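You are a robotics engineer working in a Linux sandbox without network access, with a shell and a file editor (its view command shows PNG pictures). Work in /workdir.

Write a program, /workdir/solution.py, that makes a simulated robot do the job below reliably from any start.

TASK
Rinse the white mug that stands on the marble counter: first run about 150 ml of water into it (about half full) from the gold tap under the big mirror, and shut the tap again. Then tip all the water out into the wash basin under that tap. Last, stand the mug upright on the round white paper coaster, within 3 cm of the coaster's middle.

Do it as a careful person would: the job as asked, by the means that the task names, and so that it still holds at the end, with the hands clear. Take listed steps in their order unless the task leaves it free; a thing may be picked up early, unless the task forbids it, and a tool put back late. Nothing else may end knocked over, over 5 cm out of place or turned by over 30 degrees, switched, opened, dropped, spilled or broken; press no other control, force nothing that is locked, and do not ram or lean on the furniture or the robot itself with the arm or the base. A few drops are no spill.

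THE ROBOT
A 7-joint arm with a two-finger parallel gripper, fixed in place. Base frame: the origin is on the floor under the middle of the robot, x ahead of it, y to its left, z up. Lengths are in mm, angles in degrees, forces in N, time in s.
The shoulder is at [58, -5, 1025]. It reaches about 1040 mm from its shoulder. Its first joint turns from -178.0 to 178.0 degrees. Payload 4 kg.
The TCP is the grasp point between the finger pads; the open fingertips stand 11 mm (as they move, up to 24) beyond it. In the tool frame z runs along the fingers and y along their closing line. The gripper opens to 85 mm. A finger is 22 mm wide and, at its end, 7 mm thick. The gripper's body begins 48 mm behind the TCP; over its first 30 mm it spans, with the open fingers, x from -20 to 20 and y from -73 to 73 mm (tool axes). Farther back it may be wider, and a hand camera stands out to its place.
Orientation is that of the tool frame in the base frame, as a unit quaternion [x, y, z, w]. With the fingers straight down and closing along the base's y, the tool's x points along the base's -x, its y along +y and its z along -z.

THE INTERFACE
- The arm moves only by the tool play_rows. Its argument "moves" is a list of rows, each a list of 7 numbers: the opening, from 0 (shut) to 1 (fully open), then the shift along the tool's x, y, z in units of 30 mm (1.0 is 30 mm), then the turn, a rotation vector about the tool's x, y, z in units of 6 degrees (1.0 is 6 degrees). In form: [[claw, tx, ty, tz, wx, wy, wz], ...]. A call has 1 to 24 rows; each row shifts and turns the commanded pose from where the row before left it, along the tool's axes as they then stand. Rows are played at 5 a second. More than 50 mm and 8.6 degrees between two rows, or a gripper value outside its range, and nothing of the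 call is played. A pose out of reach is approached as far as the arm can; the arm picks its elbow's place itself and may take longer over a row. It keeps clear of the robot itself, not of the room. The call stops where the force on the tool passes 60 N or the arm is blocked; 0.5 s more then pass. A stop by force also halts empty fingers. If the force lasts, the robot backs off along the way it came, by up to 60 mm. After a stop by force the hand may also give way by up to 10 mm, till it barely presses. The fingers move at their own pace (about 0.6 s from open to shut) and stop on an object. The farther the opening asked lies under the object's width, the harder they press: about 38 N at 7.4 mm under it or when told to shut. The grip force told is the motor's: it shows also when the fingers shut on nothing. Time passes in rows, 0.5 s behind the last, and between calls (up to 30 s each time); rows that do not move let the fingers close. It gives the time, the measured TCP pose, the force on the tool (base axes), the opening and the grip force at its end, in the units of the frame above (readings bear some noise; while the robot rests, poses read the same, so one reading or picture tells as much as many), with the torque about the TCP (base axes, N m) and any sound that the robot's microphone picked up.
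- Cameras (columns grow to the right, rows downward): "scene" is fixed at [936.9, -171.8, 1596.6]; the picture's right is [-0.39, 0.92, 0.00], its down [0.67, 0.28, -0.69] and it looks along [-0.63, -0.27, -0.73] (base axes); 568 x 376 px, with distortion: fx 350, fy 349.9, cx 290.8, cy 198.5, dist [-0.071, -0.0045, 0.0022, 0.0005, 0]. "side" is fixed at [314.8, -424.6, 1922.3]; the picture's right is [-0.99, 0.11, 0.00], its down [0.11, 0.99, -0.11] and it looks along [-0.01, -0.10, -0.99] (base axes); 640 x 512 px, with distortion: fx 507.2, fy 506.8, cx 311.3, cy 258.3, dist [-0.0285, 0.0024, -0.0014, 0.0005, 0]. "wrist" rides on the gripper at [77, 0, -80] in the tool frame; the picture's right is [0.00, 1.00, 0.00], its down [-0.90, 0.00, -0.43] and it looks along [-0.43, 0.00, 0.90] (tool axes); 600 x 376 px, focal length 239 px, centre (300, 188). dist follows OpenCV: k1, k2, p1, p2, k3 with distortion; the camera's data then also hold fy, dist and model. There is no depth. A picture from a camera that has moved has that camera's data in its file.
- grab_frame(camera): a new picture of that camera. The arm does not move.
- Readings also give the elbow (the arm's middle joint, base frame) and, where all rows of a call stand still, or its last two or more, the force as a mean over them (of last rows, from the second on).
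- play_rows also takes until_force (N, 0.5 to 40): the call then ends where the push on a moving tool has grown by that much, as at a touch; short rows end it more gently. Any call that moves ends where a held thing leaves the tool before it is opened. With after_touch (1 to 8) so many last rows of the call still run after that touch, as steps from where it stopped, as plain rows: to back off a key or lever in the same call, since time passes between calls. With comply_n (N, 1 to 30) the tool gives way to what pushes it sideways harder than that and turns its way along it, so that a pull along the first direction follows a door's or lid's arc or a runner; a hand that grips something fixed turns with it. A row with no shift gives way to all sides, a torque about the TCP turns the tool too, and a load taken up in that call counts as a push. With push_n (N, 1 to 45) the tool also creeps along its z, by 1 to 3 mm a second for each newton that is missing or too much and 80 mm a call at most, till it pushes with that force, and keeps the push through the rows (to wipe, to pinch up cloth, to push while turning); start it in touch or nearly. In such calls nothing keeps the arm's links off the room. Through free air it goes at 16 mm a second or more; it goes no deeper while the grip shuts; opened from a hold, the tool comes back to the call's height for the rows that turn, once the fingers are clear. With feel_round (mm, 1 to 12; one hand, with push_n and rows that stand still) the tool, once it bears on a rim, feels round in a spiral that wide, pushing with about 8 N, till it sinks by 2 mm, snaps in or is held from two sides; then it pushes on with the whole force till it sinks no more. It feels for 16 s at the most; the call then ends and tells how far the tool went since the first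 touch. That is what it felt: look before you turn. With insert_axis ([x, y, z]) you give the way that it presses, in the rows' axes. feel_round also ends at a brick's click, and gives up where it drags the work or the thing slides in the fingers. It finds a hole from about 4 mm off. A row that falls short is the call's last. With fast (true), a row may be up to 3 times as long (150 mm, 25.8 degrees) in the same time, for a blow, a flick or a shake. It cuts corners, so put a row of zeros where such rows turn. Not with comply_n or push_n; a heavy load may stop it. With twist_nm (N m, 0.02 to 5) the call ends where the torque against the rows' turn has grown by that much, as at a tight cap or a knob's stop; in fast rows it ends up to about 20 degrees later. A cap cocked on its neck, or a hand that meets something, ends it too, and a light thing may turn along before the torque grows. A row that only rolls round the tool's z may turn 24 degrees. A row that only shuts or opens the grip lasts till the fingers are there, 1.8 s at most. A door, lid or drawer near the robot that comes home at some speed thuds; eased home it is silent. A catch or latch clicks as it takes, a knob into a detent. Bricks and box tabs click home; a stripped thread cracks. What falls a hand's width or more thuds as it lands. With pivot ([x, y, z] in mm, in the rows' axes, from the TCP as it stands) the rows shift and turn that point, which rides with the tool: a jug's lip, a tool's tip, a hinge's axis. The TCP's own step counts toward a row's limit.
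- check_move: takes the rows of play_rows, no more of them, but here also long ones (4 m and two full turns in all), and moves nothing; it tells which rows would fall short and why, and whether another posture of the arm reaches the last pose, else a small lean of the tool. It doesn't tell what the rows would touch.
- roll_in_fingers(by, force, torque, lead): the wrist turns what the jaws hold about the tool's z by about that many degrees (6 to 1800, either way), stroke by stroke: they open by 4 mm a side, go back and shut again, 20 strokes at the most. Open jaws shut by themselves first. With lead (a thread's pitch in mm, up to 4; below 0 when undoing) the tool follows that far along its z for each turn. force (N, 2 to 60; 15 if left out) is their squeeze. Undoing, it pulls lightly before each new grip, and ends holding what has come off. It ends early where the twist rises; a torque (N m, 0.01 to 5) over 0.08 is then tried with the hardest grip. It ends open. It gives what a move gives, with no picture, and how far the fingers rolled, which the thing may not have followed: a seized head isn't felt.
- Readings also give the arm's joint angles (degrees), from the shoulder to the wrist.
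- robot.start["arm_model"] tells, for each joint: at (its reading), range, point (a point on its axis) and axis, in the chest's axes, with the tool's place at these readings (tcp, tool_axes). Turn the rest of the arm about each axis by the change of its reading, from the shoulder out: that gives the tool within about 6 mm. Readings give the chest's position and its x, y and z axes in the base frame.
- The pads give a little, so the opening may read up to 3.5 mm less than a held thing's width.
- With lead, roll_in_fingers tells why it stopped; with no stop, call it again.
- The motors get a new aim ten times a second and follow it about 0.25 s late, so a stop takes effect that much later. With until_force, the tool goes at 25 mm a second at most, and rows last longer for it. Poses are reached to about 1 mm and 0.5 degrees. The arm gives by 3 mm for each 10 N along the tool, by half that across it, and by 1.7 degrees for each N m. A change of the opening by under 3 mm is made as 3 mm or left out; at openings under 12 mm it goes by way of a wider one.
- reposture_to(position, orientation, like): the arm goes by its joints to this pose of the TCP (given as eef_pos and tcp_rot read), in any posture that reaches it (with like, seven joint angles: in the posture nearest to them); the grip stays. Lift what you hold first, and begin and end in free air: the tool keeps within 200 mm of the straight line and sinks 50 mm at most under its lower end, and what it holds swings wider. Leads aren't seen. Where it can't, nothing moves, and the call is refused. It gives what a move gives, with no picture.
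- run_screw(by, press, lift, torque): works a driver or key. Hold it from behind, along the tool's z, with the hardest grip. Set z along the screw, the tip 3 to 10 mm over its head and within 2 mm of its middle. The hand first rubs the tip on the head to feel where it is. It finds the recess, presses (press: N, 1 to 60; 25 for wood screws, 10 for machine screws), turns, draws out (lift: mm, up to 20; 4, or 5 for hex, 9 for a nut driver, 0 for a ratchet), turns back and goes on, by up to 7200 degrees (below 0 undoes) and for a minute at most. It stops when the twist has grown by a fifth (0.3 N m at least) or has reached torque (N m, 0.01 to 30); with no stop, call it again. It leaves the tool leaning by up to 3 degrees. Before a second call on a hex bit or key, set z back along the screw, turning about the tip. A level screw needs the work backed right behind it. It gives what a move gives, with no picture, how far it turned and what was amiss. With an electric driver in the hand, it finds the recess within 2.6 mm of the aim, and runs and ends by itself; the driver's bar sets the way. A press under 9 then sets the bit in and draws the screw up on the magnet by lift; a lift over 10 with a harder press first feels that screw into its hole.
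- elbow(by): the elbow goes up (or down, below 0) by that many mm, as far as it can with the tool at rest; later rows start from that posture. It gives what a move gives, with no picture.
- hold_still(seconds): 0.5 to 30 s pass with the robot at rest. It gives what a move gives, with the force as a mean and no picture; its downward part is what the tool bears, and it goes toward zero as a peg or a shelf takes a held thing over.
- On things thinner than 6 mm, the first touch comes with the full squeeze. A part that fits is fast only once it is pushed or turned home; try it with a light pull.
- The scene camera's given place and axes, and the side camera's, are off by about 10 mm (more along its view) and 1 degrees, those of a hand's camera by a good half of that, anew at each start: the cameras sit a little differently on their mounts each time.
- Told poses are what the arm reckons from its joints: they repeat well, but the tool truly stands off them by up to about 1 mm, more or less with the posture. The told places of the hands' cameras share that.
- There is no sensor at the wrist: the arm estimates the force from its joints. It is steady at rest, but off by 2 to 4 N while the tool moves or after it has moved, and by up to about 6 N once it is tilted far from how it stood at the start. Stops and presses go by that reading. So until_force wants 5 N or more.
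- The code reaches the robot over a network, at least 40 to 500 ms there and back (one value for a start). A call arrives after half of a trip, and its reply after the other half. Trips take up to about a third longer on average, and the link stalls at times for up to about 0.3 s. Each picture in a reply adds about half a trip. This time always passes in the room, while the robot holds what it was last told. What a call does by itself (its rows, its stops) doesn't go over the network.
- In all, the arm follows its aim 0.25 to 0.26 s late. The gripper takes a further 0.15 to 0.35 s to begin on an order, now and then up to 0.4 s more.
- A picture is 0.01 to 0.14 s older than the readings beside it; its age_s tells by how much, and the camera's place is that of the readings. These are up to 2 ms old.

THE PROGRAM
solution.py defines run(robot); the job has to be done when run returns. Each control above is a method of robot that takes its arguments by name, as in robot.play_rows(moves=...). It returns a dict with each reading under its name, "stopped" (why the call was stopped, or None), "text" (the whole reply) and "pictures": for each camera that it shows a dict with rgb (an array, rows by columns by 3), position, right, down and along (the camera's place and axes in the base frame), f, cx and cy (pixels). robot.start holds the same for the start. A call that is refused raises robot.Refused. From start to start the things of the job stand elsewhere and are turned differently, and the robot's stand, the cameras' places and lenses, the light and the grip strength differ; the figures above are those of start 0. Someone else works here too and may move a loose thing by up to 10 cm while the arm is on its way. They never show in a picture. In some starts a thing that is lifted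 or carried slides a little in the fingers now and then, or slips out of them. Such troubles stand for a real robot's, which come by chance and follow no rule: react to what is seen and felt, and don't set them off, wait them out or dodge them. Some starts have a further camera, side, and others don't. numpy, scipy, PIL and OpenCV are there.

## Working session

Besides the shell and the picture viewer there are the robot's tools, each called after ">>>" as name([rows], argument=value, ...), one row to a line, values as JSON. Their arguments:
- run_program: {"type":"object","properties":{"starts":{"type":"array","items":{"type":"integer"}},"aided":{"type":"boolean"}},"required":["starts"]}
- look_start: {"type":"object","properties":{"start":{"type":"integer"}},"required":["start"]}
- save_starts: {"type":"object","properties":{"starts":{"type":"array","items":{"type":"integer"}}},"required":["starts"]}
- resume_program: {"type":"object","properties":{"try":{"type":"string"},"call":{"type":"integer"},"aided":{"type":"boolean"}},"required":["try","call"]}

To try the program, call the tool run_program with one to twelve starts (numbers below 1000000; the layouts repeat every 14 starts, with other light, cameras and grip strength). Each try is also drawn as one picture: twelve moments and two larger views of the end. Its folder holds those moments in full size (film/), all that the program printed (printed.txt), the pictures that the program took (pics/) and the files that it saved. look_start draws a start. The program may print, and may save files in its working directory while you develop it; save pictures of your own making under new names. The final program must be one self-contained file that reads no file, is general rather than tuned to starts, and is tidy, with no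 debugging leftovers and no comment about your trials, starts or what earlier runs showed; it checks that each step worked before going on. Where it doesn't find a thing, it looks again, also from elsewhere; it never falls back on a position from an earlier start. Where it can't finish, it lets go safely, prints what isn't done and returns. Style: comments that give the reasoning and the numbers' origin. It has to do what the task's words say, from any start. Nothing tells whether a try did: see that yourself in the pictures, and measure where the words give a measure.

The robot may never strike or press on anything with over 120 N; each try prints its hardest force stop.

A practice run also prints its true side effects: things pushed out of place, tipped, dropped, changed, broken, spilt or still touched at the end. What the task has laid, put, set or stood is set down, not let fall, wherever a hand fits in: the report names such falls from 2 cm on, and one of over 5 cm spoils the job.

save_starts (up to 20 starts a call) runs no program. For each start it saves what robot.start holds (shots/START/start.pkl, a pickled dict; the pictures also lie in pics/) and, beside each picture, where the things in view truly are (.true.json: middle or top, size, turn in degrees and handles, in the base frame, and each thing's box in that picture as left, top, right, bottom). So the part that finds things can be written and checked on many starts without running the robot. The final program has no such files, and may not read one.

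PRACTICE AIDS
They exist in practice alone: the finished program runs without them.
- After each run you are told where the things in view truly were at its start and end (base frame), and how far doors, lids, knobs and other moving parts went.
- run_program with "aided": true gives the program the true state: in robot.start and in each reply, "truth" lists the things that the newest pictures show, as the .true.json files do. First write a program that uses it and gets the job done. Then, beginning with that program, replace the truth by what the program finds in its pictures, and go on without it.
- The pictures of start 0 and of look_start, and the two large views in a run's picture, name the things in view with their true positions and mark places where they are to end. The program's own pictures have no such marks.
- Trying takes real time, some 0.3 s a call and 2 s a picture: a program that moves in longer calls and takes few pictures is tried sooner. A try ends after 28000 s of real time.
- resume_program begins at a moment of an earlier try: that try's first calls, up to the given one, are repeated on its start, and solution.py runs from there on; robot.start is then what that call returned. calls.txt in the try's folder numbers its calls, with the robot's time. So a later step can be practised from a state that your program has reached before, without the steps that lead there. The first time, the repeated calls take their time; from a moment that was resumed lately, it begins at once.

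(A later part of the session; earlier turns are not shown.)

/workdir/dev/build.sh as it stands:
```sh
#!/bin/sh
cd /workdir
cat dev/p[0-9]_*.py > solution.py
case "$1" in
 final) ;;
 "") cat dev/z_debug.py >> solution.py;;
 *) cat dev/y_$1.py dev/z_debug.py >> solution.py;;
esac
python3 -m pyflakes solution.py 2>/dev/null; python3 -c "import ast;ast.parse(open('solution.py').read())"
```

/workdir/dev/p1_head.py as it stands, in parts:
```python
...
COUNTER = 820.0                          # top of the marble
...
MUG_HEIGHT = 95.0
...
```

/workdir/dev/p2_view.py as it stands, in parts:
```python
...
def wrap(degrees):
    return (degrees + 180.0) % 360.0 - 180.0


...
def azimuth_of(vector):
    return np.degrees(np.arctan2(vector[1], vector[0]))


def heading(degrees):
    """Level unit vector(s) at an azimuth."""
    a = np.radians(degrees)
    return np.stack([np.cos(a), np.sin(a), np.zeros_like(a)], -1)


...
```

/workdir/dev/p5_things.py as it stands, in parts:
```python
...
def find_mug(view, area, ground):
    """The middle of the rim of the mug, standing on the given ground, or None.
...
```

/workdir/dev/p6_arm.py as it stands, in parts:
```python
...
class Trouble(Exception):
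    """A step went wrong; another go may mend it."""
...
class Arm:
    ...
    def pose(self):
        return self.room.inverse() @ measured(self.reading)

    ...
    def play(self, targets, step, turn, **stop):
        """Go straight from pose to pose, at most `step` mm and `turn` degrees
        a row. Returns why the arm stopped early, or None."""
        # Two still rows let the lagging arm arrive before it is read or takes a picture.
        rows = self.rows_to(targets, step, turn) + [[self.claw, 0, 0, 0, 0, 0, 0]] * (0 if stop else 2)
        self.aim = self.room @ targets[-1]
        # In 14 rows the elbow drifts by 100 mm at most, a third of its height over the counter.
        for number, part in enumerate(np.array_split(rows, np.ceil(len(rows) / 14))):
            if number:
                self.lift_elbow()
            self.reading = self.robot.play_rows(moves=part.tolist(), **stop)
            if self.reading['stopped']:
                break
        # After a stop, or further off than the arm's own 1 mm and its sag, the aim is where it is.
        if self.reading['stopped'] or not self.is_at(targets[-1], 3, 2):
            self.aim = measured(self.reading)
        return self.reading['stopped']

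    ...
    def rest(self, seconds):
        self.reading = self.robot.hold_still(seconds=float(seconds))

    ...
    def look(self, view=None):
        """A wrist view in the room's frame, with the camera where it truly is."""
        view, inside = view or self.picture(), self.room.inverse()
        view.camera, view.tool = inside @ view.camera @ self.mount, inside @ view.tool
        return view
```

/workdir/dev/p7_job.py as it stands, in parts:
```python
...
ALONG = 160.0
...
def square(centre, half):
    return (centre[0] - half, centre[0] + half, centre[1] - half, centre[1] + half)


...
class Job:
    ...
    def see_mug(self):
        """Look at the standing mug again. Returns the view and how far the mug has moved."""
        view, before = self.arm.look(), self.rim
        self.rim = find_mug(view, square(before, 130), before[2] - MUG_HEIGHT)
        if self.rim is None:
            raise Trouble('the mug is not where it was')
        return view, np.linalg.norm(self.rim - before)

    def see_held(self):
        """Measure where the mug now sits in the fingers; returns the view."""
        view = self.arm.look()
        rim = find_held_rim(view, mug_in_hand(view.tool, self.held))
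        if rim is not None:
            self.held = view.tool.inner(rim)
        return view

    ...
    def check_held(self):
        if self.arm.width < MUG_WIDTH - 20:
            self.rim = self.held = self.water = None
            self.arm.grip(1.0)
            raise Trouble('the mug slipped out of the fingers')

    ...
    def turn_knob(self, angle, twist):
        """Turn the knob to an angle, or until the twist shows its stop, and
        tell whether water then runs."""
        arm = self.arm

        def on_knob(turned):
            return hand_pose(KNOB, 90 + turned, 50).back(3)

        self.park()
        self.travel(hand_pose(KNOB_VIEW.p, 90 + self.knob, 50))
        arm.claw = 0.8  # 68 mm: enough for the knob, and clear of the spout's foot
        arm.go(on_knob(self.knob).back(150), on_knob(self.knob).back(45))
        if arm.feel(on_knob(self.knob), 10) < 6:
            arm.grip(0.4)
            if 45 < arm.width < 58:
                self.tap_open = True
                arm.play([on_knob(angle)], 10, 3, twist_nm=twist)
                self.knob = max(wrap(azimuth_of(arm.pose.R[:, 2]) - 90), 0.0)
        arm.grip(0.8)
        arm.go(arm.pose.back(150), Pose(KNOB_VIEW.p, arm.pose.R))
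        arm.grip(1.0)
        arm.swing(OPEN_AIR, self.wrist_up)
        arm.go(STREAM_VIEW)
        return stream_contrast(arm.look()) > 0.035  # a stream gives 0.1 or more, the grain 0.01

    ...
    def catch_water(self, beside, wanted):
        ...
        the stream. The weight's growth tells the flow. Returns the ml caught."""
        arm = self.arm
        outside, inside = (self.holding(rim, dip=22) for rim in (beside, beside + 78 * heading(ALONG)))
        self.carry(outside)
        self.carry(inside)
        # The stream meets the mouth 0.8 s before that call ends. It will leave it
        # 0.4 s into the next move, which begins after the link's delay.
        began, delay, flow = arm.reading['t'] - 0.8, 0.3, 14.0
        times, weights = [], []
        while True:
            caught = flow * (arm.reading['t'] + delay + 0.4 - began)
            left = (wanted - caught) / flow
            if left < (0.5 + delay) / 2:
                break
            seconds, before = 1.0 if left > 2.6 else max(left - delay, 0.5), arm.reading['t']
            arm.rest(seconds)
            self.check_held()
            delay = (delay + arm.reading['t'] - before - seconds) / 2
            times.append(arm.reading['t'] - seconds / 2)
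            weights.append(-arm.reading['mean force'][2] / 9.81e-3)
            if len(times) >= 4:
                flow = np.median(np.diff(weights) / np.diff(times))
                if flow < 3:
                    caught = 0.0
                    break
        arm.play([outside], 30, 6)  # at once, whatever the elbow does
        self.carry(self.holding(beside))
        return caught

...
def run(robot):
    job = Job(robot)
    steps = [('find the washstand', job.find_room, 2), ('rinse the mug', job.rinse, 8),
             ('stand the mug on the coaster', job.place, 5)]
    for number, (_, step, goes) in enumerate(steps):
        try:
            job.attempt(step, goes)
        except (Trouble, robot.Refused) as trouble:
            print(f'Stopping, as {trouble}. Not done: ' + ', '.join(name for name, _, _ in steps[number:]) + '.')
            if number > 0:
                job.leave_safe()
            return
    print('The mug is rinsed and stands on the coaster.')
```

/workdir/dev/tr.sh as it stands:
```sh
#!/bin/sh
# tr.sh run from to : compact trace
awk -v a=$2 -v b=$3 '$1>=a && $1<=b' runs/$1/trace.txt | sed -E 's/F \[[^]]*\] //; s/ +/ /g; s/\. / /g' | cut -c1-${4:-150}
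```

```bash
cd /workdir && for s in 020_start31 020_start32 020_start34 019_start21 018_start11; do echo $s; grep -n -B5 -A2 "find_mug #[0-9]* None" runs/$s/trace.txt | grep -v "^--" | awk -F'[-:]' '$1>25' | sed -E 's/F \[[^]]*\] //; s/ +/ /g' | cut -c1-140 | head -12; done
```

```text
020_start31
45-59.2 TRUE #5 mug [-393.3 -248.8 914.5] h0 tilt 0
46-59.2 find_mug #5 [-391.2 -248.6 915. ] 
47-59.2 find_handle #5 3.000 True ERR [2.1 0.2 0.5] axis 0 handle 3
48-61.1 play_ 4 [-315.5 -279.4 969. ] az158 w 85.2 0.0 q [-48, 25, -19, 112, -34, 1, 46] 
49-61.1 TRUE #6 mug [-340.3 -210.8 914.5] h-3 tilt 0
50:61.1 find_mug #6 None 
51-61.1 ! take the mug is not where it was
52-61.1 ! fill the mug is not where it was
020_start32
46-63.2 TRUE #5 mug [-476.1 -175.6 914.5] h-0 tilt 0
47-63.2 find_mug #5 [-474.2 -174.2 915. ] 
48-63.2 find_handle #5 3.000 True ERR [1.9 1.4 0.5] axis 0 handle 3
49-65.2 play_ 4 [-399.2 -205. 968.6] az158 w 85.0 0.0 q [-47, 43, -6, 75, -32, 23, 47] 
50-65.2 TRUE #6 mug [-416.2 -201.7 914.5] h-0 tilt 0
51:65.2 find_mug #6 None 
52-65.2 ! take the mug is not where it was
53-65.2 ! fill the mug is not where it was
020_start34
45-54.9 TRUE #5 mug [-481.4 -196.5 914.5] h0 tilt 0
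46-54.9 find_mug #5 [-481.6 -194.4 915. ] 
47-54.9 find_handle #5 3.000 True ERR [-0.1 2.1 0.5] axis 0 handle 3
48-56.6 play_ 4 [-406.9 -224.9 968.5] az158 w 85.3 0.0 q [-50, 38, -9, 85, -36, 19, 54] 
49-56.6 TRUE #6 mug [-428.3 -220.7 914.5] h-2 tilt 0
50:56.6 find_mug #6 None 
51-56.6 ! take the mug is not where it was
52-56.6 ! fill the mug is not where it was
019_start21
018_start11
27-41.8 TRUE #4 mug [-466.7 -331.2 914.5] h-0 tilt 0
28-41.8 find_mug #4 [-465.5 -331.2 915. ] 
29-41.8 find_handle #4 3.000 True ERR [1.2 0. 0.5] axis 0 handle 3
30-43.6 play_ 4 [-390.3 -361.6 969.2] az158 w 85.2 0.1 q [-34, 24, -8, 111, 141, -1, -136] 
31-43.6 TRUE #5 mug [-405.7 -323.2 914.5] h3 tilt 0
32:43.6 find_mug #5 None 
33-43.6 ! take the mug is not where it was
34-43.6 > search_mug 
```

```bash
cd /workdir && python3 - <<'E'
import re
p='dev/p7_job.py'; s=open(p).read()
old=s[s.index("        view, before = self.arm.look(), self.rim\n        self.rim = find_mug("):s.index("    def see_held")]
new='''        view, before = self.arm.look(), self.rim
        rim = find_mug(view, square(before, 130), before[2] - MUG_HEIGHT)
        # From close by the fingers may merely hide it, so it counts as lost only from higher up.
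        if rim is not None or view.tool.p[2] > before[2] + 120:
            self.rim = rim
        if rim is None:
            raise Trouble('the mug is not where it was')
        return view, np.linalg.norm(rim - before)

'''
s=s.replace(old,new)
old='''                self.tap_open = True
                arm.play([on_knob(angle)], 10, 3, twist_nm=twist)
                self.knob = max(wrap(azimuth_of(arm.pose.R[:, 2]) - 90), 0.0)
'''
new='''                self.tap_open = True
                for _ in range(3):  # the twist is estimated from the joints, and may end a turn too soon
                    arm.play([on_knob(angle)], 10, 3, twist_nm=twist)
                    self.knob = max(wrap(azimuth_of(arm.pose.R[:, 2]) - 90), 0.0)
                    if abs(self.knob - max(angle, 0)) < 4:
                        break
'''
assert old in s; s=s.replace(old,new)
old=s[s.index("        times, weights = [], []\n"):s.index("        arm.play([outside], 30, 6)")]
new='''        rates, last = [], None
        while True:
            caught = flow * (arm.reading['t'] + delay + 0.4 - began)
            left = (wanted - caught) / flow
            if left < (0.5 + delay) / 2:
                break
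            seconds, before = 1.0 if left > 2.6 else max(left - delay, 0.5), arm.reading['t']
            arm.rest(seconds)
            self.check_held()
            delay = (delay + arm.reading['t'] - before - seconds) / 2
            now = np.array([*arm.reading['mean force'], arm.reading['t'] - seconds / 2])
            # Water pulls straight down; a change to the side as well comes from the arm's joints.
            if last is not None and np.linalg.norm((now - last)[:2]) < 0.15:
                rates.append((last - now)[2] / 9.81e-3 / (now - last)[3])
            last = now
            if len(rates) >= 3:
                flow = np.median(rates)
                if flow < 3:
                    caught = 0.0
                    break
'''
s=s.replace(old,new)
open(p,'w').write(s)
p='dev/p6_arm.py'; s=open(p).read()
s=s.replace("        # In 14 rows the elbow drifts by 100 mm at most, a third of its height over the counter.\n","        # The elbow drifts from row to row, so a long move is split to lift it on the way.\n")
open(p,'w').write(s)
E
dev/build.sh; grep -n "def inspect" -A16 dev/p7_job.py
```

```text
263:    def inspect(self):
264-        """Find the standing mug's exact place and its handle."""
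265-        arm, hover = self.arm, self.hover(ALONG)
266-        if not arm.is_at(hover, 160, 40) or arm.wrist_up != self.wrist_up or arm.elbow_out > 35:
267-            self.travel(at_height(hover, TRAVEL), self.wrist_up)
268-        views = []
269-        for aside in (0, -25, 25, 0):
270-            arm.go(self.hover(ALONG + aside))
271-            view, moved = self.see_mug()
272-            views = views + [view] if moved < 5 else [view]
273-            self.handle, clear = find_handle(views, Pose(self.rim, np.eye(3)))
274-            if clear and moved < 15:
275-                return
276-
277-    def take(self):
278-        """Pick the mug up, unless it is in the hand already."""
279-        arm = self.arm
```

```bash
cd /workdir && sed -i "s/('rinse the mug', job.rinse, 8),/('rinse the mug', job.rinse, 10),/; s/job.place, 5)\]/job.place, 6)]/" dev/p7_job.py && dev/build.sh
```

```text
(no output)
```

>>> run_program(starts=[31,32,34,35,39,40,41,42,43,44,45,46], aided=true)

```text
start 31: the program ran to its end; ended at 210 s after 107 calls; force stops 0; side effects: none; picture: runs/021_start31/film.png
truly, at the start (base frame, mm): mug middle [643.0, -325.0, 867.0], turned 180.0 degrees; wash basin middle [271.0, -574.0, 601.0], turned 180.0 degrees; right coaster top [752.0, -493.0, 820.0], turned -22.0 degrees
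truly, at the end (base frame, mm): mug middle [736.0, -496.0, 868.0], turned -176.0 degrees; wash basin middle [271.0, -574.0, 601.0], turned 180.0 degrees; right coaster top [752.0, -493.0, 820.0], turned -22.0 degrees; paper coaster middle [752.0, -493.0, 820.0], turned -43.0 degrees; drinking glass middle [920.0, -334.0, 864.0], turned 180.0 degrees; polishing cloth middle [742.0, -721.0, 919.0], its own corners [[849.0, -813.0, 921.0], [634.0, -814.0, 921.0], [629.0, -810.0, 918.0], [871.0, -849.0, 918.0]], 54% lying open; bamboo box drawer middle [754.0, -702.0, 853.0], slid to 0.0 (shut 0.0, open 150.0)
truly, parts that move: bamboo box drawer slides from 0 (shut) to 150 (open) mm: 0 at the start, 0 to 0 on the way, 0 at the end; basin tap knob turns from 0 (shut) to 90 (open) degrees: 0 at the start, 0 to 18.8 on the way, 0.1 at the end; wash basin stopper turns from 0 (shut) to 90 (open) degrees: 90 at the start, 90 to 90 on the way, 90 at the end; top supply drawer slides from 0 (shut) to 360 (open) mm: 0 at the start, 0 to 0 on the way, 0 at the end; left cleaning cupboard door turns from 0 (shut) to 100 (open) degrees: 0 at the start, 0 to 0 on the way, 0 at the end; top narrow drawer slides from 0 (shut) to 360 (open) mm: 0 at the start, 0 to 0 on the way, 0 at the end
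turn_knob True knob 19.6
catch_water 152.644 knob 19.6
turn_knob False knob 1.3
water 142
The mug is rinsed and stands on the coaster.
t 209.6

start 32: the program ran to its end; ended at 205 s after 105 calls; force stops 0; side effects: none; picture: runs/021_start32/film.png
truly, at the start (base frame, mm): mug middle [726.0, -500.0, 867.0], turned 180.0 degrees; wash basin middle [271.0, -674.0, 601.0], turned 180.0 degrees; right coaster top [608.0, -643.0, 820.0], turned 1.0 degrees; hair slide middle [-298.0, -470.0, 840.0], turned 83.0 degrees
truly, at the end (base frame, mm): mug middle [591.0, -646.0, 868.0], turned -176.0 degrees; wash basin middle [271.0, -674.0, 601.0], turned 180.0 degrees; right coaster top [608.0, -643.0, 820.0], turned 1.0 degrees; paper coaster middle [608.0, -643.0, 820.0], turned -20.0 degrees; soap dish middle [420.0, -825.0, 826.0], turned 162.0 degrees; guest soap middle [422.0, -834.0, 835.0], turned -150.0 degrees
truly, parts that move: basin tap knob turns from 0 (shut) to 90 (open) degrees: 0 at the start, 0 to 18.6 on the way, 0.3 at the end; bamboo box drawer slides from 0 (shut) to 150 (open) mm: 0 at the start, 0 to 0 on the way, 0 at the end; wash basin stopper turns from 0 (shut) to 90 (open) degrees: 90 at the start, 90 to 90 on the way, 90 at the end; right cleaning cupboard door turns from 0 (shut) to 100 (open) degrees: 0 at the start, 0 to 0 on the way, 0 at the end; top narrow drawer slides from 0 (shut) to 360 (open) mm: 0 at the start, 0 to 0 on the way, 0 at the end; left cleaning cupboard door turns from 0 (shut) to 100 (open) degrees: 0 at the start, 0 to 0 on the way, 0 at the end
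turn_knob True knob 19.5
catch_water 156.166 knob 19.5
turn_knob False knob 1.4
water 139
The mug is rinsed and stands on the coaster.
t 204.9

start 34: the program ran to its end; ended at 261 s after 145 calls; force stops 0; side effects: none; picture: runs/021_start34/film.png
truly, at the start (base frame, mm): mug middle [684.0, -480.0, 867.0], turned 180.0 degrees; wash basin middle [221.0, -674.0, 601.0], turned 180.0 degrees; right coaster top [576.0, -648.0, 820.0], turned -88.0 degrees
truly, at the end (base frame, mm): mug middle [564.0, -643.0, 868.0], turned 171.0 degrees; wash basin middle [221.0, -674.0, 601.0], turned 180.0 degrees; right coaster top [576.0, -648.0, 820.0], turned -88.0 degrees; paper coaster middle [576.0, -648.0, 820.0], turned -108.0 degrees
truly, parts that move: bamboo box drawer slides from 0 (shut) to 150 (open) mm: 0 at the start, 0 to 0 on the way, 0 at the end; basin tap knob turns from 0 (shut) to 90 (open) degrees: 0 at the start, 0 to 17.8 on the way, -0 at the end; wash basin stopper turns from 0 (shut) to 90 (open) degrees: 90 at the start, 90 to 90 on the way, 90 at the end
turn_knob True knob 18.9
catch_water 155.603 knob 18.9
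turn_knob False knob 1.8
water 145
Trying again, as the mug slipped out of the fingers.
water 137
The mug is rinsed and stands on the coaster.
t 261.0

start 35: the program ran to its end; ended at 222 s after 109 calls; force stops 0; side effects: none; picture: runs/021_start35/film.png
truly, at the start (base frame, mm): mug middle [840.0, -237.0, 867.0], turned 180.0 degrees; wash basin middle [321.0, -574.0, 601.0], turned 180.0 degrees; right coaster top [754.0, -412.0, 820.0], turned 166.0 degrees; hand wash pump middle [-300.0, -629.0, 1013.0], slid to -0.0 (shut 0.0, open 13.0)
truly, at the end (base frame, mm): mug middle [738.0, -413.0, 868.0], turned -176.0 degrees; wash basin middle [321.0, -574.0, 601.0], turned 180.0 degrees; right coaster top [754.0, -412.0, 820.0], turned 166.0 degrees; paper coaster middle [754.0, -412.0, 820.0], turned 146.0 degrees
truly, parts that move: hand wash pump slides from 0 (shut) to 13 (open) mm: -0 at the start, -0 to -0 on the way, -0 at the end; basin tap knob turns from 0 (shut) to 90 (open) degrees: 0 at the start, 0 to 18.3 on the way, 0 at the end; bamboo box drawer slides from 0 (shut) to 150 (open) mm: 0 at the start, 0 to 0 on the way, 0 at the end; wash basin stopper turns from 0 (shut) to 90 (open) degrees: 90 at the start, 90 to 90 on the way, 90 at the end; top supply drawer slides from 0 (shut) to 360 (open) mm: 0 at the start, 0 to 0 on the way, 0 at the end; left cleaning cupboard door turns from 0 (shut) to 100 (open) degrees: 0 at the start, 0 to 0 on the way, 0 at the end; top narrow drawer slides from 0 (shut) to 360 (open) mm: 0 at the start, 0 to 0 on the way, 0 at the end
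turn_knob True knob 19.3
catch_water 154.337 knob 19.3
turn_knob False knob 1.3
water 148
The mug is rinsed and stands on the coaster.
t 222.0

start 39: the program ran to its end; ended at 232 s after 124 calls; force stops 0; side effects: none; picture: runs/021_start39/film.png
truly, at the start (base frame, mm): mug middle [668.0, -293.0, 867.0], turned 180.0 degrees; wash basin middle [221.0, -624.0, 601.0], turned 180.0 degrees; right coaster top [691.0, -579.0, 820.0], turned -156.0 degrees
truly, at the end (base frame, mm): mug middle [682.0, -584.0, 868.0], turned -174.0 degrees; wash basin middle [221.0, -624.0, 601.0], turned 180.0 degrees; right coaster top [691.0, -579.0, 820.0], turned -156.0 degrees; paper coaster middle [691.0, -579.0, 820.0], turned -177.0 degrees; polishing cloth middle [692.0, -771.0, 919.0], its own corners [[799.0, -863.0, 921.0], [584.0, -864.0, 921.0], [579.0, -860.0, 918.0], [821.0, -899.0, 918.0]], 54% lying open; bamboo box drawer middle [704.0, -752.0, 853.0], slid to 0.0 (shut 0.0, open 150.0)
truly, parts that move: bamboo box drawer slides from 0 (shut) to 150 (open) mm: 0 at the start, 0 to 0 on the way, 0 at the end; basin tap knob turns from 0 (shut) to 90 (open) degrees: 0 at the start, 0 to 19 on the way, 0 at the end; wash basin stopper turns from 0 (shut) to 90 (open) degrees: 90 at the start, 90 to 90 on the way, 90 at the end; top supply drawer slides from 0 (shut) to 360 (open) mm: 0 at the start, 0 to 0 on the way, 0 at the end; left cleaning cupboard door turns from 0 (shut) to 100 (open) degrees: 0 at the start, 0 to 0 on the way, 0 at the end; top narrow drawer slides from 0 (shut) to 360 (open) mm: 0 at the start, 0 to 0 on the way, 0 at the end; mirror light button slides from 0 (shut) to 4 (open) mm: -0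 at the start, -0 to -0 on the way, -0 at the end
turn_knob True knob 19.6
catch_water 157.416 knob 19.6
turn_knob False knob 1.4
water 155
The mug is rinsed and stands on the coaster.
t 231.4

start 40: the program ran to its end; ended at 202 s after 108 calls; force stops 0; side effects: none; picture: runs/021_start40/film.png
truly, at the start (base frame, mm): mug middle [413.0, 435.0, 867.0], turned -90.0 degrees; wash basin middle [624.0, 71.0, 601.0], turned -90.0 degrees; right coaster top [597.0, 583.0, 820.0], turned 21.0 degrees
truly, at the end (base frame, mm): mug middle [594.0, 569.0, 868.0], turned -100.0 degrees; wash basin middle [624.0, 71.0, 601.0], turned -90.0 degrees; right coaster top [597.0, 583.0, 820.0], turned 21.0 degrees; paper coaster middle [597.0, 583.0, 820.0], turned 0.0 degrees; drinking glass middle [488.0, 720.0, 864.0], turned -90.0 degrees; polishing cloth middle [771.0, 542.0, 919.0], its own corners [[862.0, 649.0, 921.0], [864.0, 434.0, 921.0], [859.0, 429.0, 918.0], [899.0, 671.0, 918.0]], 54% lying open; bamboo box drawer middle [752.0, 554.0, 853.0], slid to 0.0 (shut 0.0, open 150.0)
truly, parts that move: bamboo box drawer slides from 0 (shut) to 150 (open) mm: 0 at the start, 0 to 0 on the way, 0 at the end; basin tap knob turns from 0 (shut) to 90 (open) degrees: 0 at the start, 0 to 18.6 on the way, 0.1 at the end; wash basin stopper turns from 0 (shut) to 90 (open) degrees: 90 at the start, 90 to 90 on the way, 90 at the end; left cleaning cupboard door turns from 0 (shut) to 100 (open) degrees: 0 at the start, 0 to 0 on the way, 0 at the end; top narrow drawer slides from 0 (shut) to 360 (open) mm: 0 at the start, 0 to 0 on the way, 0 at the end
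turn_knob True knob 19.5
catch_water 151.495 knob 19.5
turn_knob False knob 1.3
water 148
The mug is rinsed and stands on the coaster.
t 201.6

start 41: the program ran to its end; ended at 225 s after 127 calls; force stops 0; side effects: none; picture: runs/021_start41/film.png
truly, at the start (base frame, mm): mug middle [643.0, -428.0, 867.0], turned 180.0 degrees; wash basin middle [221.0, -624.0, 601.0], turned -180.0 degrees; right coaster top [628.0, -571.0, 820.0], turned -92.0 degrees; hair slide middle [-348.0, -421.0, 840.0], turned 83.0 degrees
truly, at the end (base frame, mm): mug middle [613.0, -570.0, 868.0], turned 166.0 degrees; wash basin middle [221.0, -624.0, 601.0], turned -180.0 degrees; right coaster top [628.0, -571.0, 820.0], turned -92.0 degrees; paper coaster middle [628.0, -571.0, 820.0], turned -113.0 degrees
truly, parts that move: bamboo box drawer slides from 0 (shut) to 150 (open) mm: 0 at the start, 0 to 0 on the way, 0 at the end; basin tap knob turns from 0 (shut) to 90 (open) degrees: 0 at the start, 0 to 18.8 on the way, 0 at the end; wash basin stopper turns from 0 (shut) to 90 (open) degrees: 90 at the start, 90 to 90 on the way, 90 at the end; right cleaning cupboard door turns from 0 (shut) to 100 (open) degrees: 0 at the start, 0 to 0 on the way, 0 at the end; top narrow drawer slides from 0 (shut) to 360 (open) mm: 0 at the start, 0 to 0 on the way, 0 at the end; left cleaning cupboard door turns from 0 (shut) to 100 (open) degrees: 0 at the start, 0 to 0 on the way, 0 at the end
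turn_knob True knob 19.7
Trying again, as the mug was moved.
catch_water 159.630 knob 19.7
turn_knob False knob 1.2
water 147
The mug is rinsed and stands on the coaster.
t 224.9

start 42: the program ran to its end; ended at 209 s after 104 calls; force stops 0; side effects: none; picture: runs/021_start42/film.png
truly, at the start (base frame, mm): mug middle [517.0, -416.0, 867.0], turned 180.0 degrees; wash basin middle [171.0, -624.0, 601.0], turned 180.0 degrees; right coaster top [676.0, -440.0, 820.0], turned 164.0 degrees
truly, at the end (base frame, mm): mug middle [660.0, -442.0, 868.0], turned -174.0 degrees; wash basin middle [171.0, -624.0, 601.0], turned 180.0 degrees; right coaster top [676.0, -440.0, 820.0], turned 164.0 degrees; paper coaster middle [676.0, -440.0, 820.0], turned 143.0 degrees; drinking glass middle [820.0, -373.0, 864.0], turned 180.0 degrees; polishing cloth middle [642.0, -771.0, 919.0], its own corners [[749.0, -863.0, 921.0], [534.0, -864.0, 921.0], [529.0, -859.0, 918.0], [771.0, -899.0, 918.0]], 54% lying open
truly, parts that move: basin tap knob turns from 0 (shut) to 90 (open) degrees: 0 at the start, 0 to 18.4 on the way, 0 at the end; bamboo box drawer slides from 0 (shut) to 150 (open) mm: 0 at the start, 0 to 0 on the way, 0 at the end; wash basin stopper turns from 0 (shut) to 90 (open) degrees: 90 at the start, 90 to 90 on the way, 90 at the end; top supply drawer slides from 0 (shut) to 360 (open) mm: 0 at the start, 0 to 0 on the way, 0 at the end; left cleaning cupboard door turns from 0 (shut) to 100 (open) degrees: 0 at the start, 0 to 0 on the way, 0 at the end
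turn_knob True knob 19.2
catch_water 154.870 knob 19.2
turn_knob False knob 1.3
water 161
The mug is rinsed and stands on the coaster.
t 208.5

start 43: the program ran to its end; ended at 207 s after 111 calls; force stops 0; side effects: none; picture: runs/021_start43/film.png
truly, at the start (base frame, mm): mug middle [679.0, 126.0, 867.0], turned -135.0 degrees; wash basin middle [350.0, -462.0, 601.0], turned -135.0 degrees; right coaster top [602.0, -156.0, 820.0], turned -152.0 degrees; paper coaster middle [602.0, -156.0, 820.0], turned -173.0 degrees
truly, at the end (base frame, mm): mug middle [592.0, -166.0, 868.0], turned -131.0 degrees; wash basin middle [350.0, -462.0, 601.0], turned -135.0 degrees; right coaster top [602.0, -156.0, 820.0], turned -152.0 degrees; paper coaster middle [602.0, -156.0, 820.0], turned -173.0 degrees
truly, parts that move: bamboo box drawer slides from 0 (shut) to 150 (open) mm: 0 at the start, 0 to 0 on the way, 0 at the end; basin tap knob turns from 0 (shut) to 90 (open) degrees: 0 at the start, 0 to 18.6 on the way, 0.1 at the end; wash basin stopper turns from 0 (shut) to 90 (open) degrees: 90 at the start, 90 to 90 on the way, 90 at the end; top supply drawer slides from 0 (shut) to 360 (open) mm: 0 at the start, 0 to 0 on the way, 0 at the end
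turn_knob True knob 19.5
Trying again, as the mug was moved.
catch_water 151.121 knob 19.5
turn_knob False knob 1.5
water 140
The mug is rinsed and stands on the coaster.
t 206.7

start 44: the program ran to its end; ended at 220 s after 108 calls; force stops 0; side effects: none; picture: runs/021_start44/film.png
truly, at the start (base frame, mm): mug middle [515.0, 567.0, 867.0], turned -90.0 degrees; wash basin middle [674.0, 221.0, 601.0], turned -90.0 degrees; right coaster top [595.0, 692.0, 820.0], turned -127.0 degrees
truly, at the end (base frame, mm): mug middle [595.0, 675.0, 868.0], turned -86.0 degrees; wash basin middle [674.0, 221.0, 601.0], turned -90.0 degrees; right coaster top [595.0, 692.0, 820.0], turned -127.0 degrees; paper coaster middle [595.0, 692.0, 820.0], turned -147.0 degrees; polishing cloth middle [821.0, 692.0, 919.0], its own corners [[912.0, 799.0, 921.0], [914.0, 584.0, 921.0], [909.0, 579.0, 918.0], [949.0, 821.0, 918.0]], 54% lying open; drinking glass middle [546.0, 870.0, 864.0], turned -90.0 degrees; bamboo box drawer middle [802.0, 704.0, 853.0], slid to 0.0 (shut 0.0, open 150.0)
truly, parts that move: basin tap knob turns from 0 (shut) to 90 (open) degrees: 0 at the start, 0 to 18.7 on the way, 0 at the end; bamboo box drawer slides from 0 (shut) to 150 (open) mm: 0 at the start, 0 to 0 on the way, 0 at the end; wash basin stopper turns from 0 (shut) to 90 (open) degrees: 90 at the start, 90 to 90 on the way, 90 at the end
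turn_knob True knob 19.4
catch_water 150.580 knob 19.4
turn_knob False knob 1.1
water 147
The mug is rinsed and stands on the coaster.
t 220.4

start 45: the program ran to its end; ended at 242 s after 108 calls; force stops 0; side effects: none; picture: runs/021_start45/film.png
truly, at the start (base frame, mm): mug middle [643.0, -325.0, 867.0], turned 180.0 degrees; wash basin middle [271.0, -574.0, 601.0], turned 180.0 degrees; right coaster top [752.0, -493.0, 820.0], turned -22.0 degrees
truly, at the end (base frame, mm): mug middle [735.0, -496.0, 868.0], turned -175.0 degrees; wash basin middle [271.0, -574.0, 601.0], turned 180.0 degrees; right coaster top [752.0, -493.0, 820.0], turned -22.0 degrees; paper coaster middle [752.0, -493.0, 820.0], turned -43.0 degrees; drinking glass middle [920.0, -334.0, 864.0], turned 180.0 degrees; polishing cloth middle [742.0, -721.0, 919.0], its own corners [[849.0, -813.0, 921.0], [634.0, -814.0, 921.0], [629.0, -810.0, 918.0], [871.0, -849.0, 918.0]], 54% lying open; bamboo box drawer middle [754.0, -702.0, 853.0], slid to 0.0 (shut 0.0, open 150.0)
truly, parts that move: bamboo box drawer slides from 0 (shut) to 150 (open) mm: 0 at the start, 0 to 0 on the way, 0 at the end; basin tap knob turns from 0 (shut) to 90 (open) degrees: 0 at the start, 0 to 19 on the way, 0.1 at the end; wash basin stopper turns from 0 (shut) to 90 (open) degrees: 90 at the start, 90 to 90 on the way, 90 at the end; top supply drawer slides from 0 (shut) to 360 (open) mm: 0 at the start, 0 to 0 on the way, 0 at the end; left cleaning cupboard door turns from 0 (shut) to 100 (open) degrees: 0 at the start, 0 to 0 on the way, 0 at the end; top narrow drawer slides from 0 (shut) to 360 (open) mm: 0 at the start, 0 to 0 on the way, 0 at the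 end
turn_knob True knob 19.6
catch_water 144.113 knob 19.6
turn_knob False knob 1.5
water 133
The mug is rinsed and stands on the coaster.
t 241.6

start 46: the program ran to its end; ended at 205 s after 106 calls; force stops 0; side effects: none; picture: runs/021_start46/film.png
truly, at the start (base frame, mm): mug middle [726.0, -500.0, 867.0], turned 180.0 degrees; wash basin middle [271.0, -674.0, 601.0], turned -180.0 degrees; right coaster top [608.0, -643.0, 820.0], turned 1.0 degrees
truly, at the end (base frame, mm): mug middle [591.0, -643.0, 868.0], turned -179.0 degrees; wash basin middle [271.0, -674.0, 601.0], turned -180.0 degrees; right coaster top [608.0, -643.0, 820.0], turned 1.0 degrees; paper coaster middle [608.0, -643.0, 820.0], turned -20.0 degrees; soap dish middle [420.0, -825.0, 826.0], turned 162.0 degrees; guest soap middle [422.0, -834.0, 835.0], turned -150.0 degrees
truly, parts that move: basin tap knob turns from 0 (shut) to 90 (open) degrees: 0 at the start, 0 to 18.7 on the way, -0 at the end; bamboo box drawer slides from 0 (shut) to 150 (open) mm: 0 at the start, 0 to 0 on the way, 0 at the end; wash basin stopper turns from 0 (shut) to 90 (open) degrees: 90 at the start, 90 to 90 on the way, 90 at the end
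turn_knob True knob 19.2
catch_water 147.888 knob 19.2
turn_knob False knob 1.1
water 139
The mug is rinsed and stands on the coaster.
t 204.5
```

```bash
cd /workdir; grep -n "slipped" runs/021_start34/trace.txt; t=$(grep "slipped" runs/021_start34/trace.txt | head -1 | cut -d' ' -f1); sh dev/tr.sh 021_start34 $(python3 -c "print($t-14,$t+62)") 130
```

```text
140:153.3 ! tip_out the mug slipped out of the fingers
140.7 play_ 4 [ 19.4 -147.3 829.2] az161 w 85.3 0.1 q [-101, 46, -4, 104, 111, -45, -44] 
140.7 TRUE #14 mug [ -57 -120.8 774.5] h5 tilt 0
140.7 find_mug #14 [ -57.1 -119.9 775 ] 
142.1 play_ 3 [ -7.5 -137 800.5] az161 w 85.3 0.1 q [-98, 50, -6, 102, 107, -41, -41] 
142.1 TRUE #15 mug [ -57 -120.8 774.5] h5 tilt 0
142.1 find_mug #15 [ -57 -119.6 775 ] 
145.7 play_ 7 [ -53.9 -120.5 750.7] az161 w 85.3 0.1 q [-94, 57, -8, 98, 101, -36, -37] 
145.7 TRUE #16 mug [ -57 -120.8 774.5] h5 tilt 0
145.7 find_held_rim #16 [ -56.3 -119.9 775.3] 
147.7 play_ 1 [ -53.8 -120.3 751.2] az161 w 77.1 24.1 q [-94, 57, -8, 99, 100, -36, -37] 
149.2 play_ 5 [ -54 -120 786.4] az161 w 77.1 23.7 q [-94, 53, -7, 99, 105, -38, -43] 
149.2 held-nominal (f,s,u) [ 0.3 0.3 -0.2] w 77.1
150.6 play_ 4 [ -56.7 -130.8 826.5] az160 w 47.2 2.9 q [-93, 47, -6, 102, 106, -39, -47] stopped in row 4: the held thing left the
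151.8 hold_ 0 [ -56.7 -130.7 826.3] az160 w 0.0 19.3 q [-93, 47, -6, 102, 106, -38, -47] 
153.3 play_ 1 [ -56.7 -130.7 826.3] az160 w 84.8 0.1 q [-93, 47, -6, 102, 106, -38, -47] 
153.3 ! tip_out the mug slipped out of the fingers
153.3 > fill 
153.3 > search_mug 
155.8 play_ 9 [ -56.6 -200.1 1100.2] az160 w 84.8 0.1 q [-85, 14, 4, 97, 130, -61, -88] 
167.3 repos 0 [ 189.7 -190 1100.5] az140 w 84.8 0.0 q [-113, 14, 2, 91, -37, 69, 86] 
167.3 TRUE #17 mug [ -63 -124.1 774.5] h3 tilt 0
170.6 repos 0 [ 19.2 -130.1 1100.1] az130 w 84.8 0.2 q [-83, 17, 2, 82, -19, 58, 41] 
170.6 TRUE #18 mug [ -63 -124.1 774.5] h3 tilt 0
173.3 repos 0 [-110.2 -20.3 1100.1] az115 w 84.8 0.1 q [-68, 36, 1, 52, -2, 64, 4] 
173.3 TRUE #19 mug [ -63 -124.1 774.5] h3 tilt 0
177.5 repos 0 [-209.9 -170 1100 ] az80 w 84.8 0.2 q [-42, 32, 2, 60, 23, 74, -60] 
177.5 TRUE #20 mug [ -63 -124.1 774.5] h3 tilt 0
177.5 find_body #20 [ -63.1 -121.9 777.6] az-78 ERR [-0 1.9 3.1] axis 0 handle 81
177.5 > take 
177.5 > inspect 
189.1 repos 0 [ 19.2 -151.6 1100 ] az160 w 84.8 0.0 q [-96, 21, 4, 87, 131, -70, -84] 
191.1 play_ 7 [ 19.1 -152.3 916.1] az160 w 84.8 0.0 q [-98, 35, 0, 103, 118, -51, -56] 
191.1 TRUE #21 mug [ -63 -124.1 774.5] h3 tilt 0
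191.1 find_mug #21 [ -63.4 -123.2 775 ] 
191.1 find_handle #21 3.000 True ERR [-0.4 1 0.6] axis 0 handle 0
192.8 play_ 4 [ 11.7 -153.6 829.2] az158 w 84.8 0.1 q [-100, 45, -5, 107, 106, -42, -42] 
192.8 TRUE #22 mug [ -63 -124.1 774.5] h3 tilt 0
192.8 find_mug #22 [ -63.1 -123 775 ] 
194.2 play_ 3 [ -14.4 -142.7 800.1] az158 w 84.8 0.1 q [-98, 49, -6, 106, 102, -38, -38] 
194.2 TRUE #23 mug [ -63 -124.1 774.5] h3 tilt 0
194.2 find_mug #23 [ -63.2 -122.9 775 ] 
197.8 play_ 8 [ -61.3 -124.1 750.9] az158 w 84.8 0.0 q [-94, 57, -9, 101, 94, -34, -33] 
197.8 TRUE #24 mug [ -63 -124.1 774.5] h3 tilt 0
197.8 find_held_rim #24 [ -62.6 -123.1 775.3] 
199.8 play_ 1 [ -60.8 -124.1 751.3] az158 w 77.1 23.2 q [-94, 57, -10, 101, 95, -33, -33] 
201.4 play_ 5 [ -61 -124.4 785.9] az158 w 77.1 23.7 q [-93, 52, -8, 102, 99, -34, -40] 
201.4 held-nominal (f,s,u) [-0.4 -0.3 -0.3] w 77.1
201.4 > park 
202.6 play_ 3 [ -53 -121 786.] az160 w 77.1 23.2 q [-94, 52, -7, 100, 102, -37, -42] 
202.6 > set_down [ -55 -120 775.] 160.000
203.8 play_ 3 [ -53.1 -121.1 786 ] az160 w 77.1 23.7 q [-94, 52, -7, 100, 102, -37, -42] 
203.8 > see_held 
203.8 TRUE #25 mug [ -56 -120.8 809.5] h5 tilt 0
203.8 find_held_rim #25 [ -55.3 -119.9 810.1] 
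203.8 held-nominal (f,s,u) [-0.6 -0.4 0.1] w 77.1
205.6 play_ 4 [ -52.5 -121.8 762.3] az160 w 77.1 23.4 q [-94, 55, -8, 100, 100, -36, -38] 
207.1 play_ 2 [ -53 -120.8 751.3] az160 w 77.1 23.8 q [-94, 57, -8, 100, 98, -36, -36] stopped in row 2: the force on the tool cha
208.3 play_ 1 [ -52.9 -121.5 751.4] az160 w 85.3 0.0 q [-94, 57, -8, 99, 99, -36, -36] 
210.3 play_ 7 [ 20.8 -148.6 828.9] az160 w 85.3 0.0 q [-100, 46, -2, 104, 110, -46, -43] 
210.3 find_water #25 136.752 
210.3 > search_coaster 
210.3 > tip_out 
210.3 > take 
210.3 > inspect 
211.8 play_ 4 [ 27.8 -150.1 916 ] az161 w 85.3 0.1 q [-99, 36, 1, 102, 118, -53, -56] 
211.8 TRUE #26 mug [ -56 -119.8 774.5] h5 tilt 0
211.8 find_mug #26 [ -55.6 -119.5 775 ] 
211.8 find_handle #26 6.000 True ERR [0.4 0.2 0.5] axis 0 handle 1
213.5 play_ 4 [ 21.3 -146.1 828.7] az161 w 85.3 0.1 q [-100, 46, -2, 103, 111, -46, -44] 
213.5 TRUE #27 mug [ -56 -119.8 774.5] h5 tilt 0
213.5 find_mug #27 [ -55.6 -119.2 775 ] 
214.9 play_ 3 [ -5 -136.6 800.3] az161 w 85.3 0.0 q [-98, 50, -4, 102, 108, -43, -42] 
214.9 TRUE #28 mug [ -56 -119.8 774.5] h5 tilt 0
214.9 find_mug #28 [ -55.5 -119.2 775 ] 
```

View /workdir/runs/021_start34/film.png

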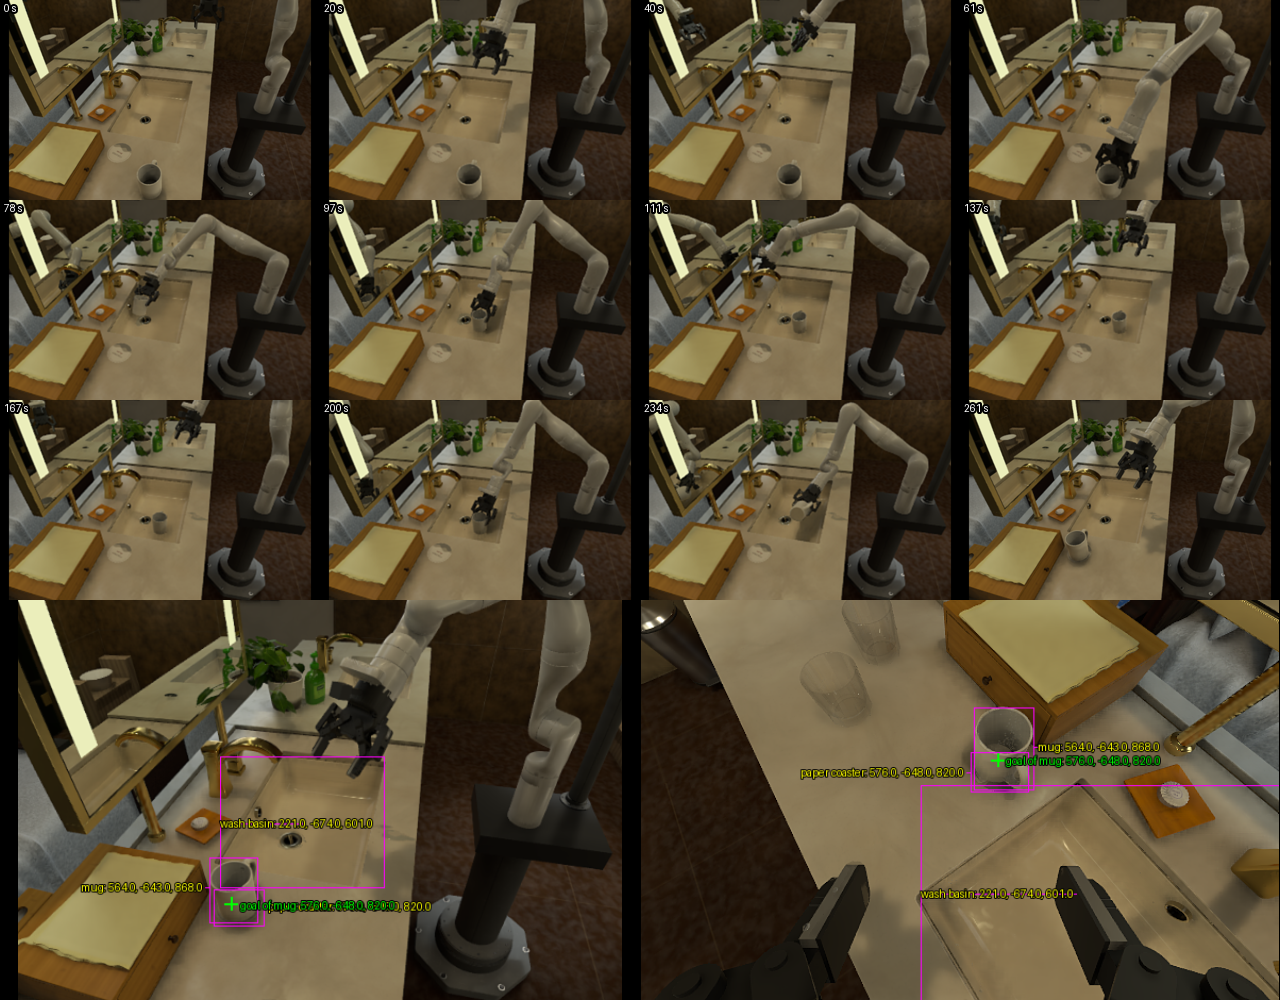

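```bash
cd /workdir && cat > dev/y_off.py <<'E'


# ======== practice harness: believe the mug 65 mm farther away than it is, once per height ========
_insp=Job.inspect; _done=set()
def _inspect(self):
    _insp(self)
    key=self.rim[2]>COUNTER
    if key and key not in _done:
        _done.add(key); self.rim=self.rim+65*heading(ALONG-8); print('belief shifted')
Job.inspect=_inspect
E
dev/build.sh off
```

```text
(no output)
```

>>> run_program(starts=[31,34,11], aided=true)

```text
start 31: the program ran to its end; ended at 219 s after 112 calls; force stops 0; side effects: none; picture: runs/022_start31/film.png
truly, at the start (base frame, mm): mug middle [643.0, -325.0, 867.0], turned 180.0 degrees; wash basin middle [271.0, -574.0, 601.0], turned 180.0 degrees; right coaster top [752.0, -493.0, 820.0], turned -22.0 degrees
truly, at the end (base frame, mm): mug middle [735.0, -496.0, 868.0], turned -176.0 degrees; wash basin middle [271.0, -574.0, 601.0], turned 180.0 degrees; right coaster top [752.0, -493.0, 820.0], turned -22.0 degrees; paper coaster middle [752.0, -493.0, 820.0], turned -43.0 degrees; drinking glass middle [920.0, -334.0, 864.0], turned 180.0 degrees; polishing cloth middle [742.0, -721.0, 919.0], its own corners [[849.0, -813.0, 921.0], [634.0, -814.0, 921.0], [629.0, -810.0, 918.0], [871.0, -849.0, 918.0]], 54% lying open; bamboo box drawer middle [754.0, -702.0, 853.0], slid to 0.0 (shut 0.0, open 150.0)
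truly, parts that move: bamboo box drawer slides from 0 (shut) to 150 (open) mm: 0 at the start, 0 to 0 on the way, 0 at the end; basin tap knob turns from 0 (shut) to 90 (open) degrees: 0 at the start, 0 to 18.8 on the way, 0.1 at the end; wash basin stopper turns from 0 (shut) to 90 (open) degrees: 90 at the start, 90 to 90 on the way, 90 at the end; top supply drawer slides from 0 (shut) to 360 (open) mm: 0 at the start, 0 to 0 on the way, 0 at the end; left cleaning cupboard door turns from 0 (shut) to 100 (open) degrees: 0 at the start, 0 to 0 on the way, 0 at the end; top narrow drawer slides from 0 (shut) to 360 (open) mm: 0 at the start, 0 to 0 on the way, 0 at the end
turn_knob True knob 19.6
belief shifted
Trying again, as the mug was moved.
catch_water 155.286 knob 19.6
turn_knob False knob 1.4
water 148
The mug is rinsed and stands on the coaster.
t 218.6

start 34: the program ran to its end; ended at 272 s after 144 calls; force stops 0; side effects: none; picture: runs/022_start34/film.png
truly, at the start (base frame, mm): mug middle [684.0, -480.0, 867.0], turned 180.0 degrees; wash basin middle [221.0, -674.0, 601.0], turned 180.0 degrees; right coaster top [576.0, -648.0, 820.0], turned -88.0 degrees
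truly, at the end (base frame, mm): mug middle [564.0, -651.0, 868.0], turned -175.0 degrees; wash basin middle [221.0, -674.0, 601.0], turned 180.0 degrees; right coaster top [576.0, -648.0, 820.0], turned -88.0 degrees; paper coaster middle [576.0, -648.0, 820.0], turned -108.0 degrees; soap dish middle [370.0, -825.0, 826.0], turned 162.0 degrees; guest soap middle [372.0, -834.0, 835.0], turned -150.0 degrees
truly, parts that move: bamboo box drawer slides from 0 (shut) to 150 (open) mm: 0 at the start, 0 to 0 on the way, 0 at the end; basin tap knob turns from 0 (shut) to 90 (open) degrees: 0 at the start, 0 to 17.9 on the way, 0.1 at the end; wash basin stopper turns from 0 (shut) to 90 (open) degrees: 90 at the start, 90 to 90 on the way, 90 at the end
turn_knob True knob 19.1
belief shifted
Trying again, as the mug is not where it was.
Trying again, as the mug is not where it was.
turn_knob False knob 1.6
turn_knob True knob 19.0
catch_water 147.313 knob 19.0
turn_knob False knob 1.6
water 144
The mug is rinsed and stands on the coaster.
t 271.5

start 11: the program ran to its end; ended at 366 s after 192 calls; force stops 0; side effects: none; picture: runs/022_start11/film.png
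truly, at the start (base frame, mm): mug middle [668.0, -293.0, 867.0], turned 180.0 degrees; wash basin middle [221.0, -624.0, 601.0], turned -180.0 degrees; right coaster top [691.0, -579.0, 820.0], turned -156.0 degrees
truly, at the end (base frame, mm): mug middle [676.0, -580.0, 868.0], turned -180.0 degrees; wash basin middle [221.0, -624.0, 601.0], turned -180.0 degrees; right coaster top [691.0, -579.0, 820.0], turned -156.0 degrees; paper coaster middle [691.0, -579.0, 820.0], turned -177.0 degrees; polishing cloth middle [692.0, -771.0, 919.0], its own corners [[799.0, -862.0, 921.0], [585.0, -864.0, 921.0], [580.0, -859.0, 918.0], [822.0, -899.0, 918.0]], 54% lying open; bamboo box drawer middle [705.0, -752.0, 853.0], slid to 0.0 (shut 0.0, open 150.0); drinking glass middle [900.0, -440.0, 864.0], turned 180.0 degrees
truly, parts that move: basin tap knob turns from 0 (shut) to 90 (open) degrees: 0 at the start, 0 to 18.5 on the way, 0 at the end; bamboo box drawer slides from 0 (shut) to 150 (open) mm: 0 at the start, 0 to 0 on the way, 0 at the end; wash basin stopper turns from 0 (shut) to 90 (open) degrees: 90 at the start, 90 to 90 on the way, 90 at the end; top supply drawer slides from 0 (shut) to 360 (open) mm: 0 at the start, 0 to 0 on the way, 0 at the end
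turn_knob True knob 19.2
belief shifted
Trying again, as the mug is not where it was.
Trying again, as the mug is not where it was.
turn_knob False knob 1.1
turn_knob True knob 19.3
catch_water 147.006 knob 19.3
Trying again, as the mug has too little water.
Trying again, as the mug has too little water.
catch_water 21.000 knob 19.3
turn_knob False knob 1.5
water 145
The mug is rinsed and stands on the coaster.
t 365.5
```

```bash
cd /workdir && for s in 34 11; do t=$(grep "not where" runs/022_start$s/trace.txt | head -1 | cut -d' ' -f1); sh dev/tr.sh 022_start$s $(python3 -c "print($t-3,$t+5)") 130; echo; done
```

```text
57.8 play_ 3 [-399.5 -224.8 1055.7] az160 w 85.3 0.0 q [-48, 32, -2, 78, -33, 33, 49] 
57.8 TRUE #5 mug [-481.6 -196.6 914.5] h0 tilt 0
57.8 find_mug #5 [-481.4 -194.7 915 ] 
57.8 find_handle #5 0.000 True ERR [0.2 2 0.5] axis 0 handle 0
59.8 play_ 5 [-463.1 -192 968.7] az160 w 85.3 0.0 q [-46, 46, -3, 69, -34, 27, 50] 
59.8 TRUE #6 mug [-434.6 -126.1 914.5] h8 tilt 0
59.8 find_mug #6 None 
59.8 ! take the mug is not where it was
59.8 ! fill the mug is not where it was
59.8 > fill 
59.8 > search_mug 
59.8 > take 
59.8 > inspect 
61.6 play_ 4 [-456.3 -194.4 1056.5] az160 w 85.3 0.1 q [-44, 40, 2, 62, -30, 39, 42] 
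61.6 TRUE #7 mug [-434.6 -126.1 914.5] h8 tilt 0
61.6 find_mug #7 None 
61.6 ! inspect the mug is not where it was
61.6 ! take the mug is not where it was
61.6 ! fill the mug is not where it was
61.6 > fill 
61.6 > search_mug 
61.6 > turn_knob -5 0.600
61.6 > park 
63.0 play_ 3 [-456.2 -200.1 1100.2] az160 w 85.3 0.0 q [-43, 39, 4, 58, -28, 45, 38] 

60.2 play_ 3 [-383 -361.6 1055.7] az160 w 85.2 0.1 q [-32, 16, -4, 104, -19, 16, 25] 
60.2 TRUE #5 mug [-466.9 -331.2 914.5] h-0 tilt 0
60.2 find_mug #5 [-465.5 -331 915 ] 
60.2 find_handle #5 3.000 True ERR [1.4 0.2 0.5] axis 0 handle 3
62.2 play_ 5 [-448.5 -331 968.4] az158 w 85.2 0.1 q [-31, 31, -5, 99, -19, 6, 24] 
62.2 TRUE #6 mug [-384.9 -326.8 914.5] h-1 tilt 0
62.2 find_mug #6 None 
62.2 ! take the mug is not where it was
62.2 ! fill the mug is not where it was
62.2 > fill 
62.2 > search_mug 
62.2 > take 
62.2 > inspect 
63.8 play_ 4 [-440.2 -330 1056.6] az160 w 85.2 0.1 q [-30, 24, -1, 92, -17, 21, 23] 
63.8 TRUE #7 mug [-384.9 -326.8 914.5] h-1 tilt 0
63.8 find_mug #7 None 
63.8 ! inspect the mug is not where it was
63.8 ! take the mug is not where it was
63.8 ! fill the mug is not where it was
63.8 > fill 
63.8 > search_mug 
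63.8 > turn_knob -5 0.600
63.8 > park 
65.2 play_ 3 [-440.4 -329.9 1100.2] az160 w 85.2 0.0 q [-28, 21, 2, 87, -15, 28, 20] 
```

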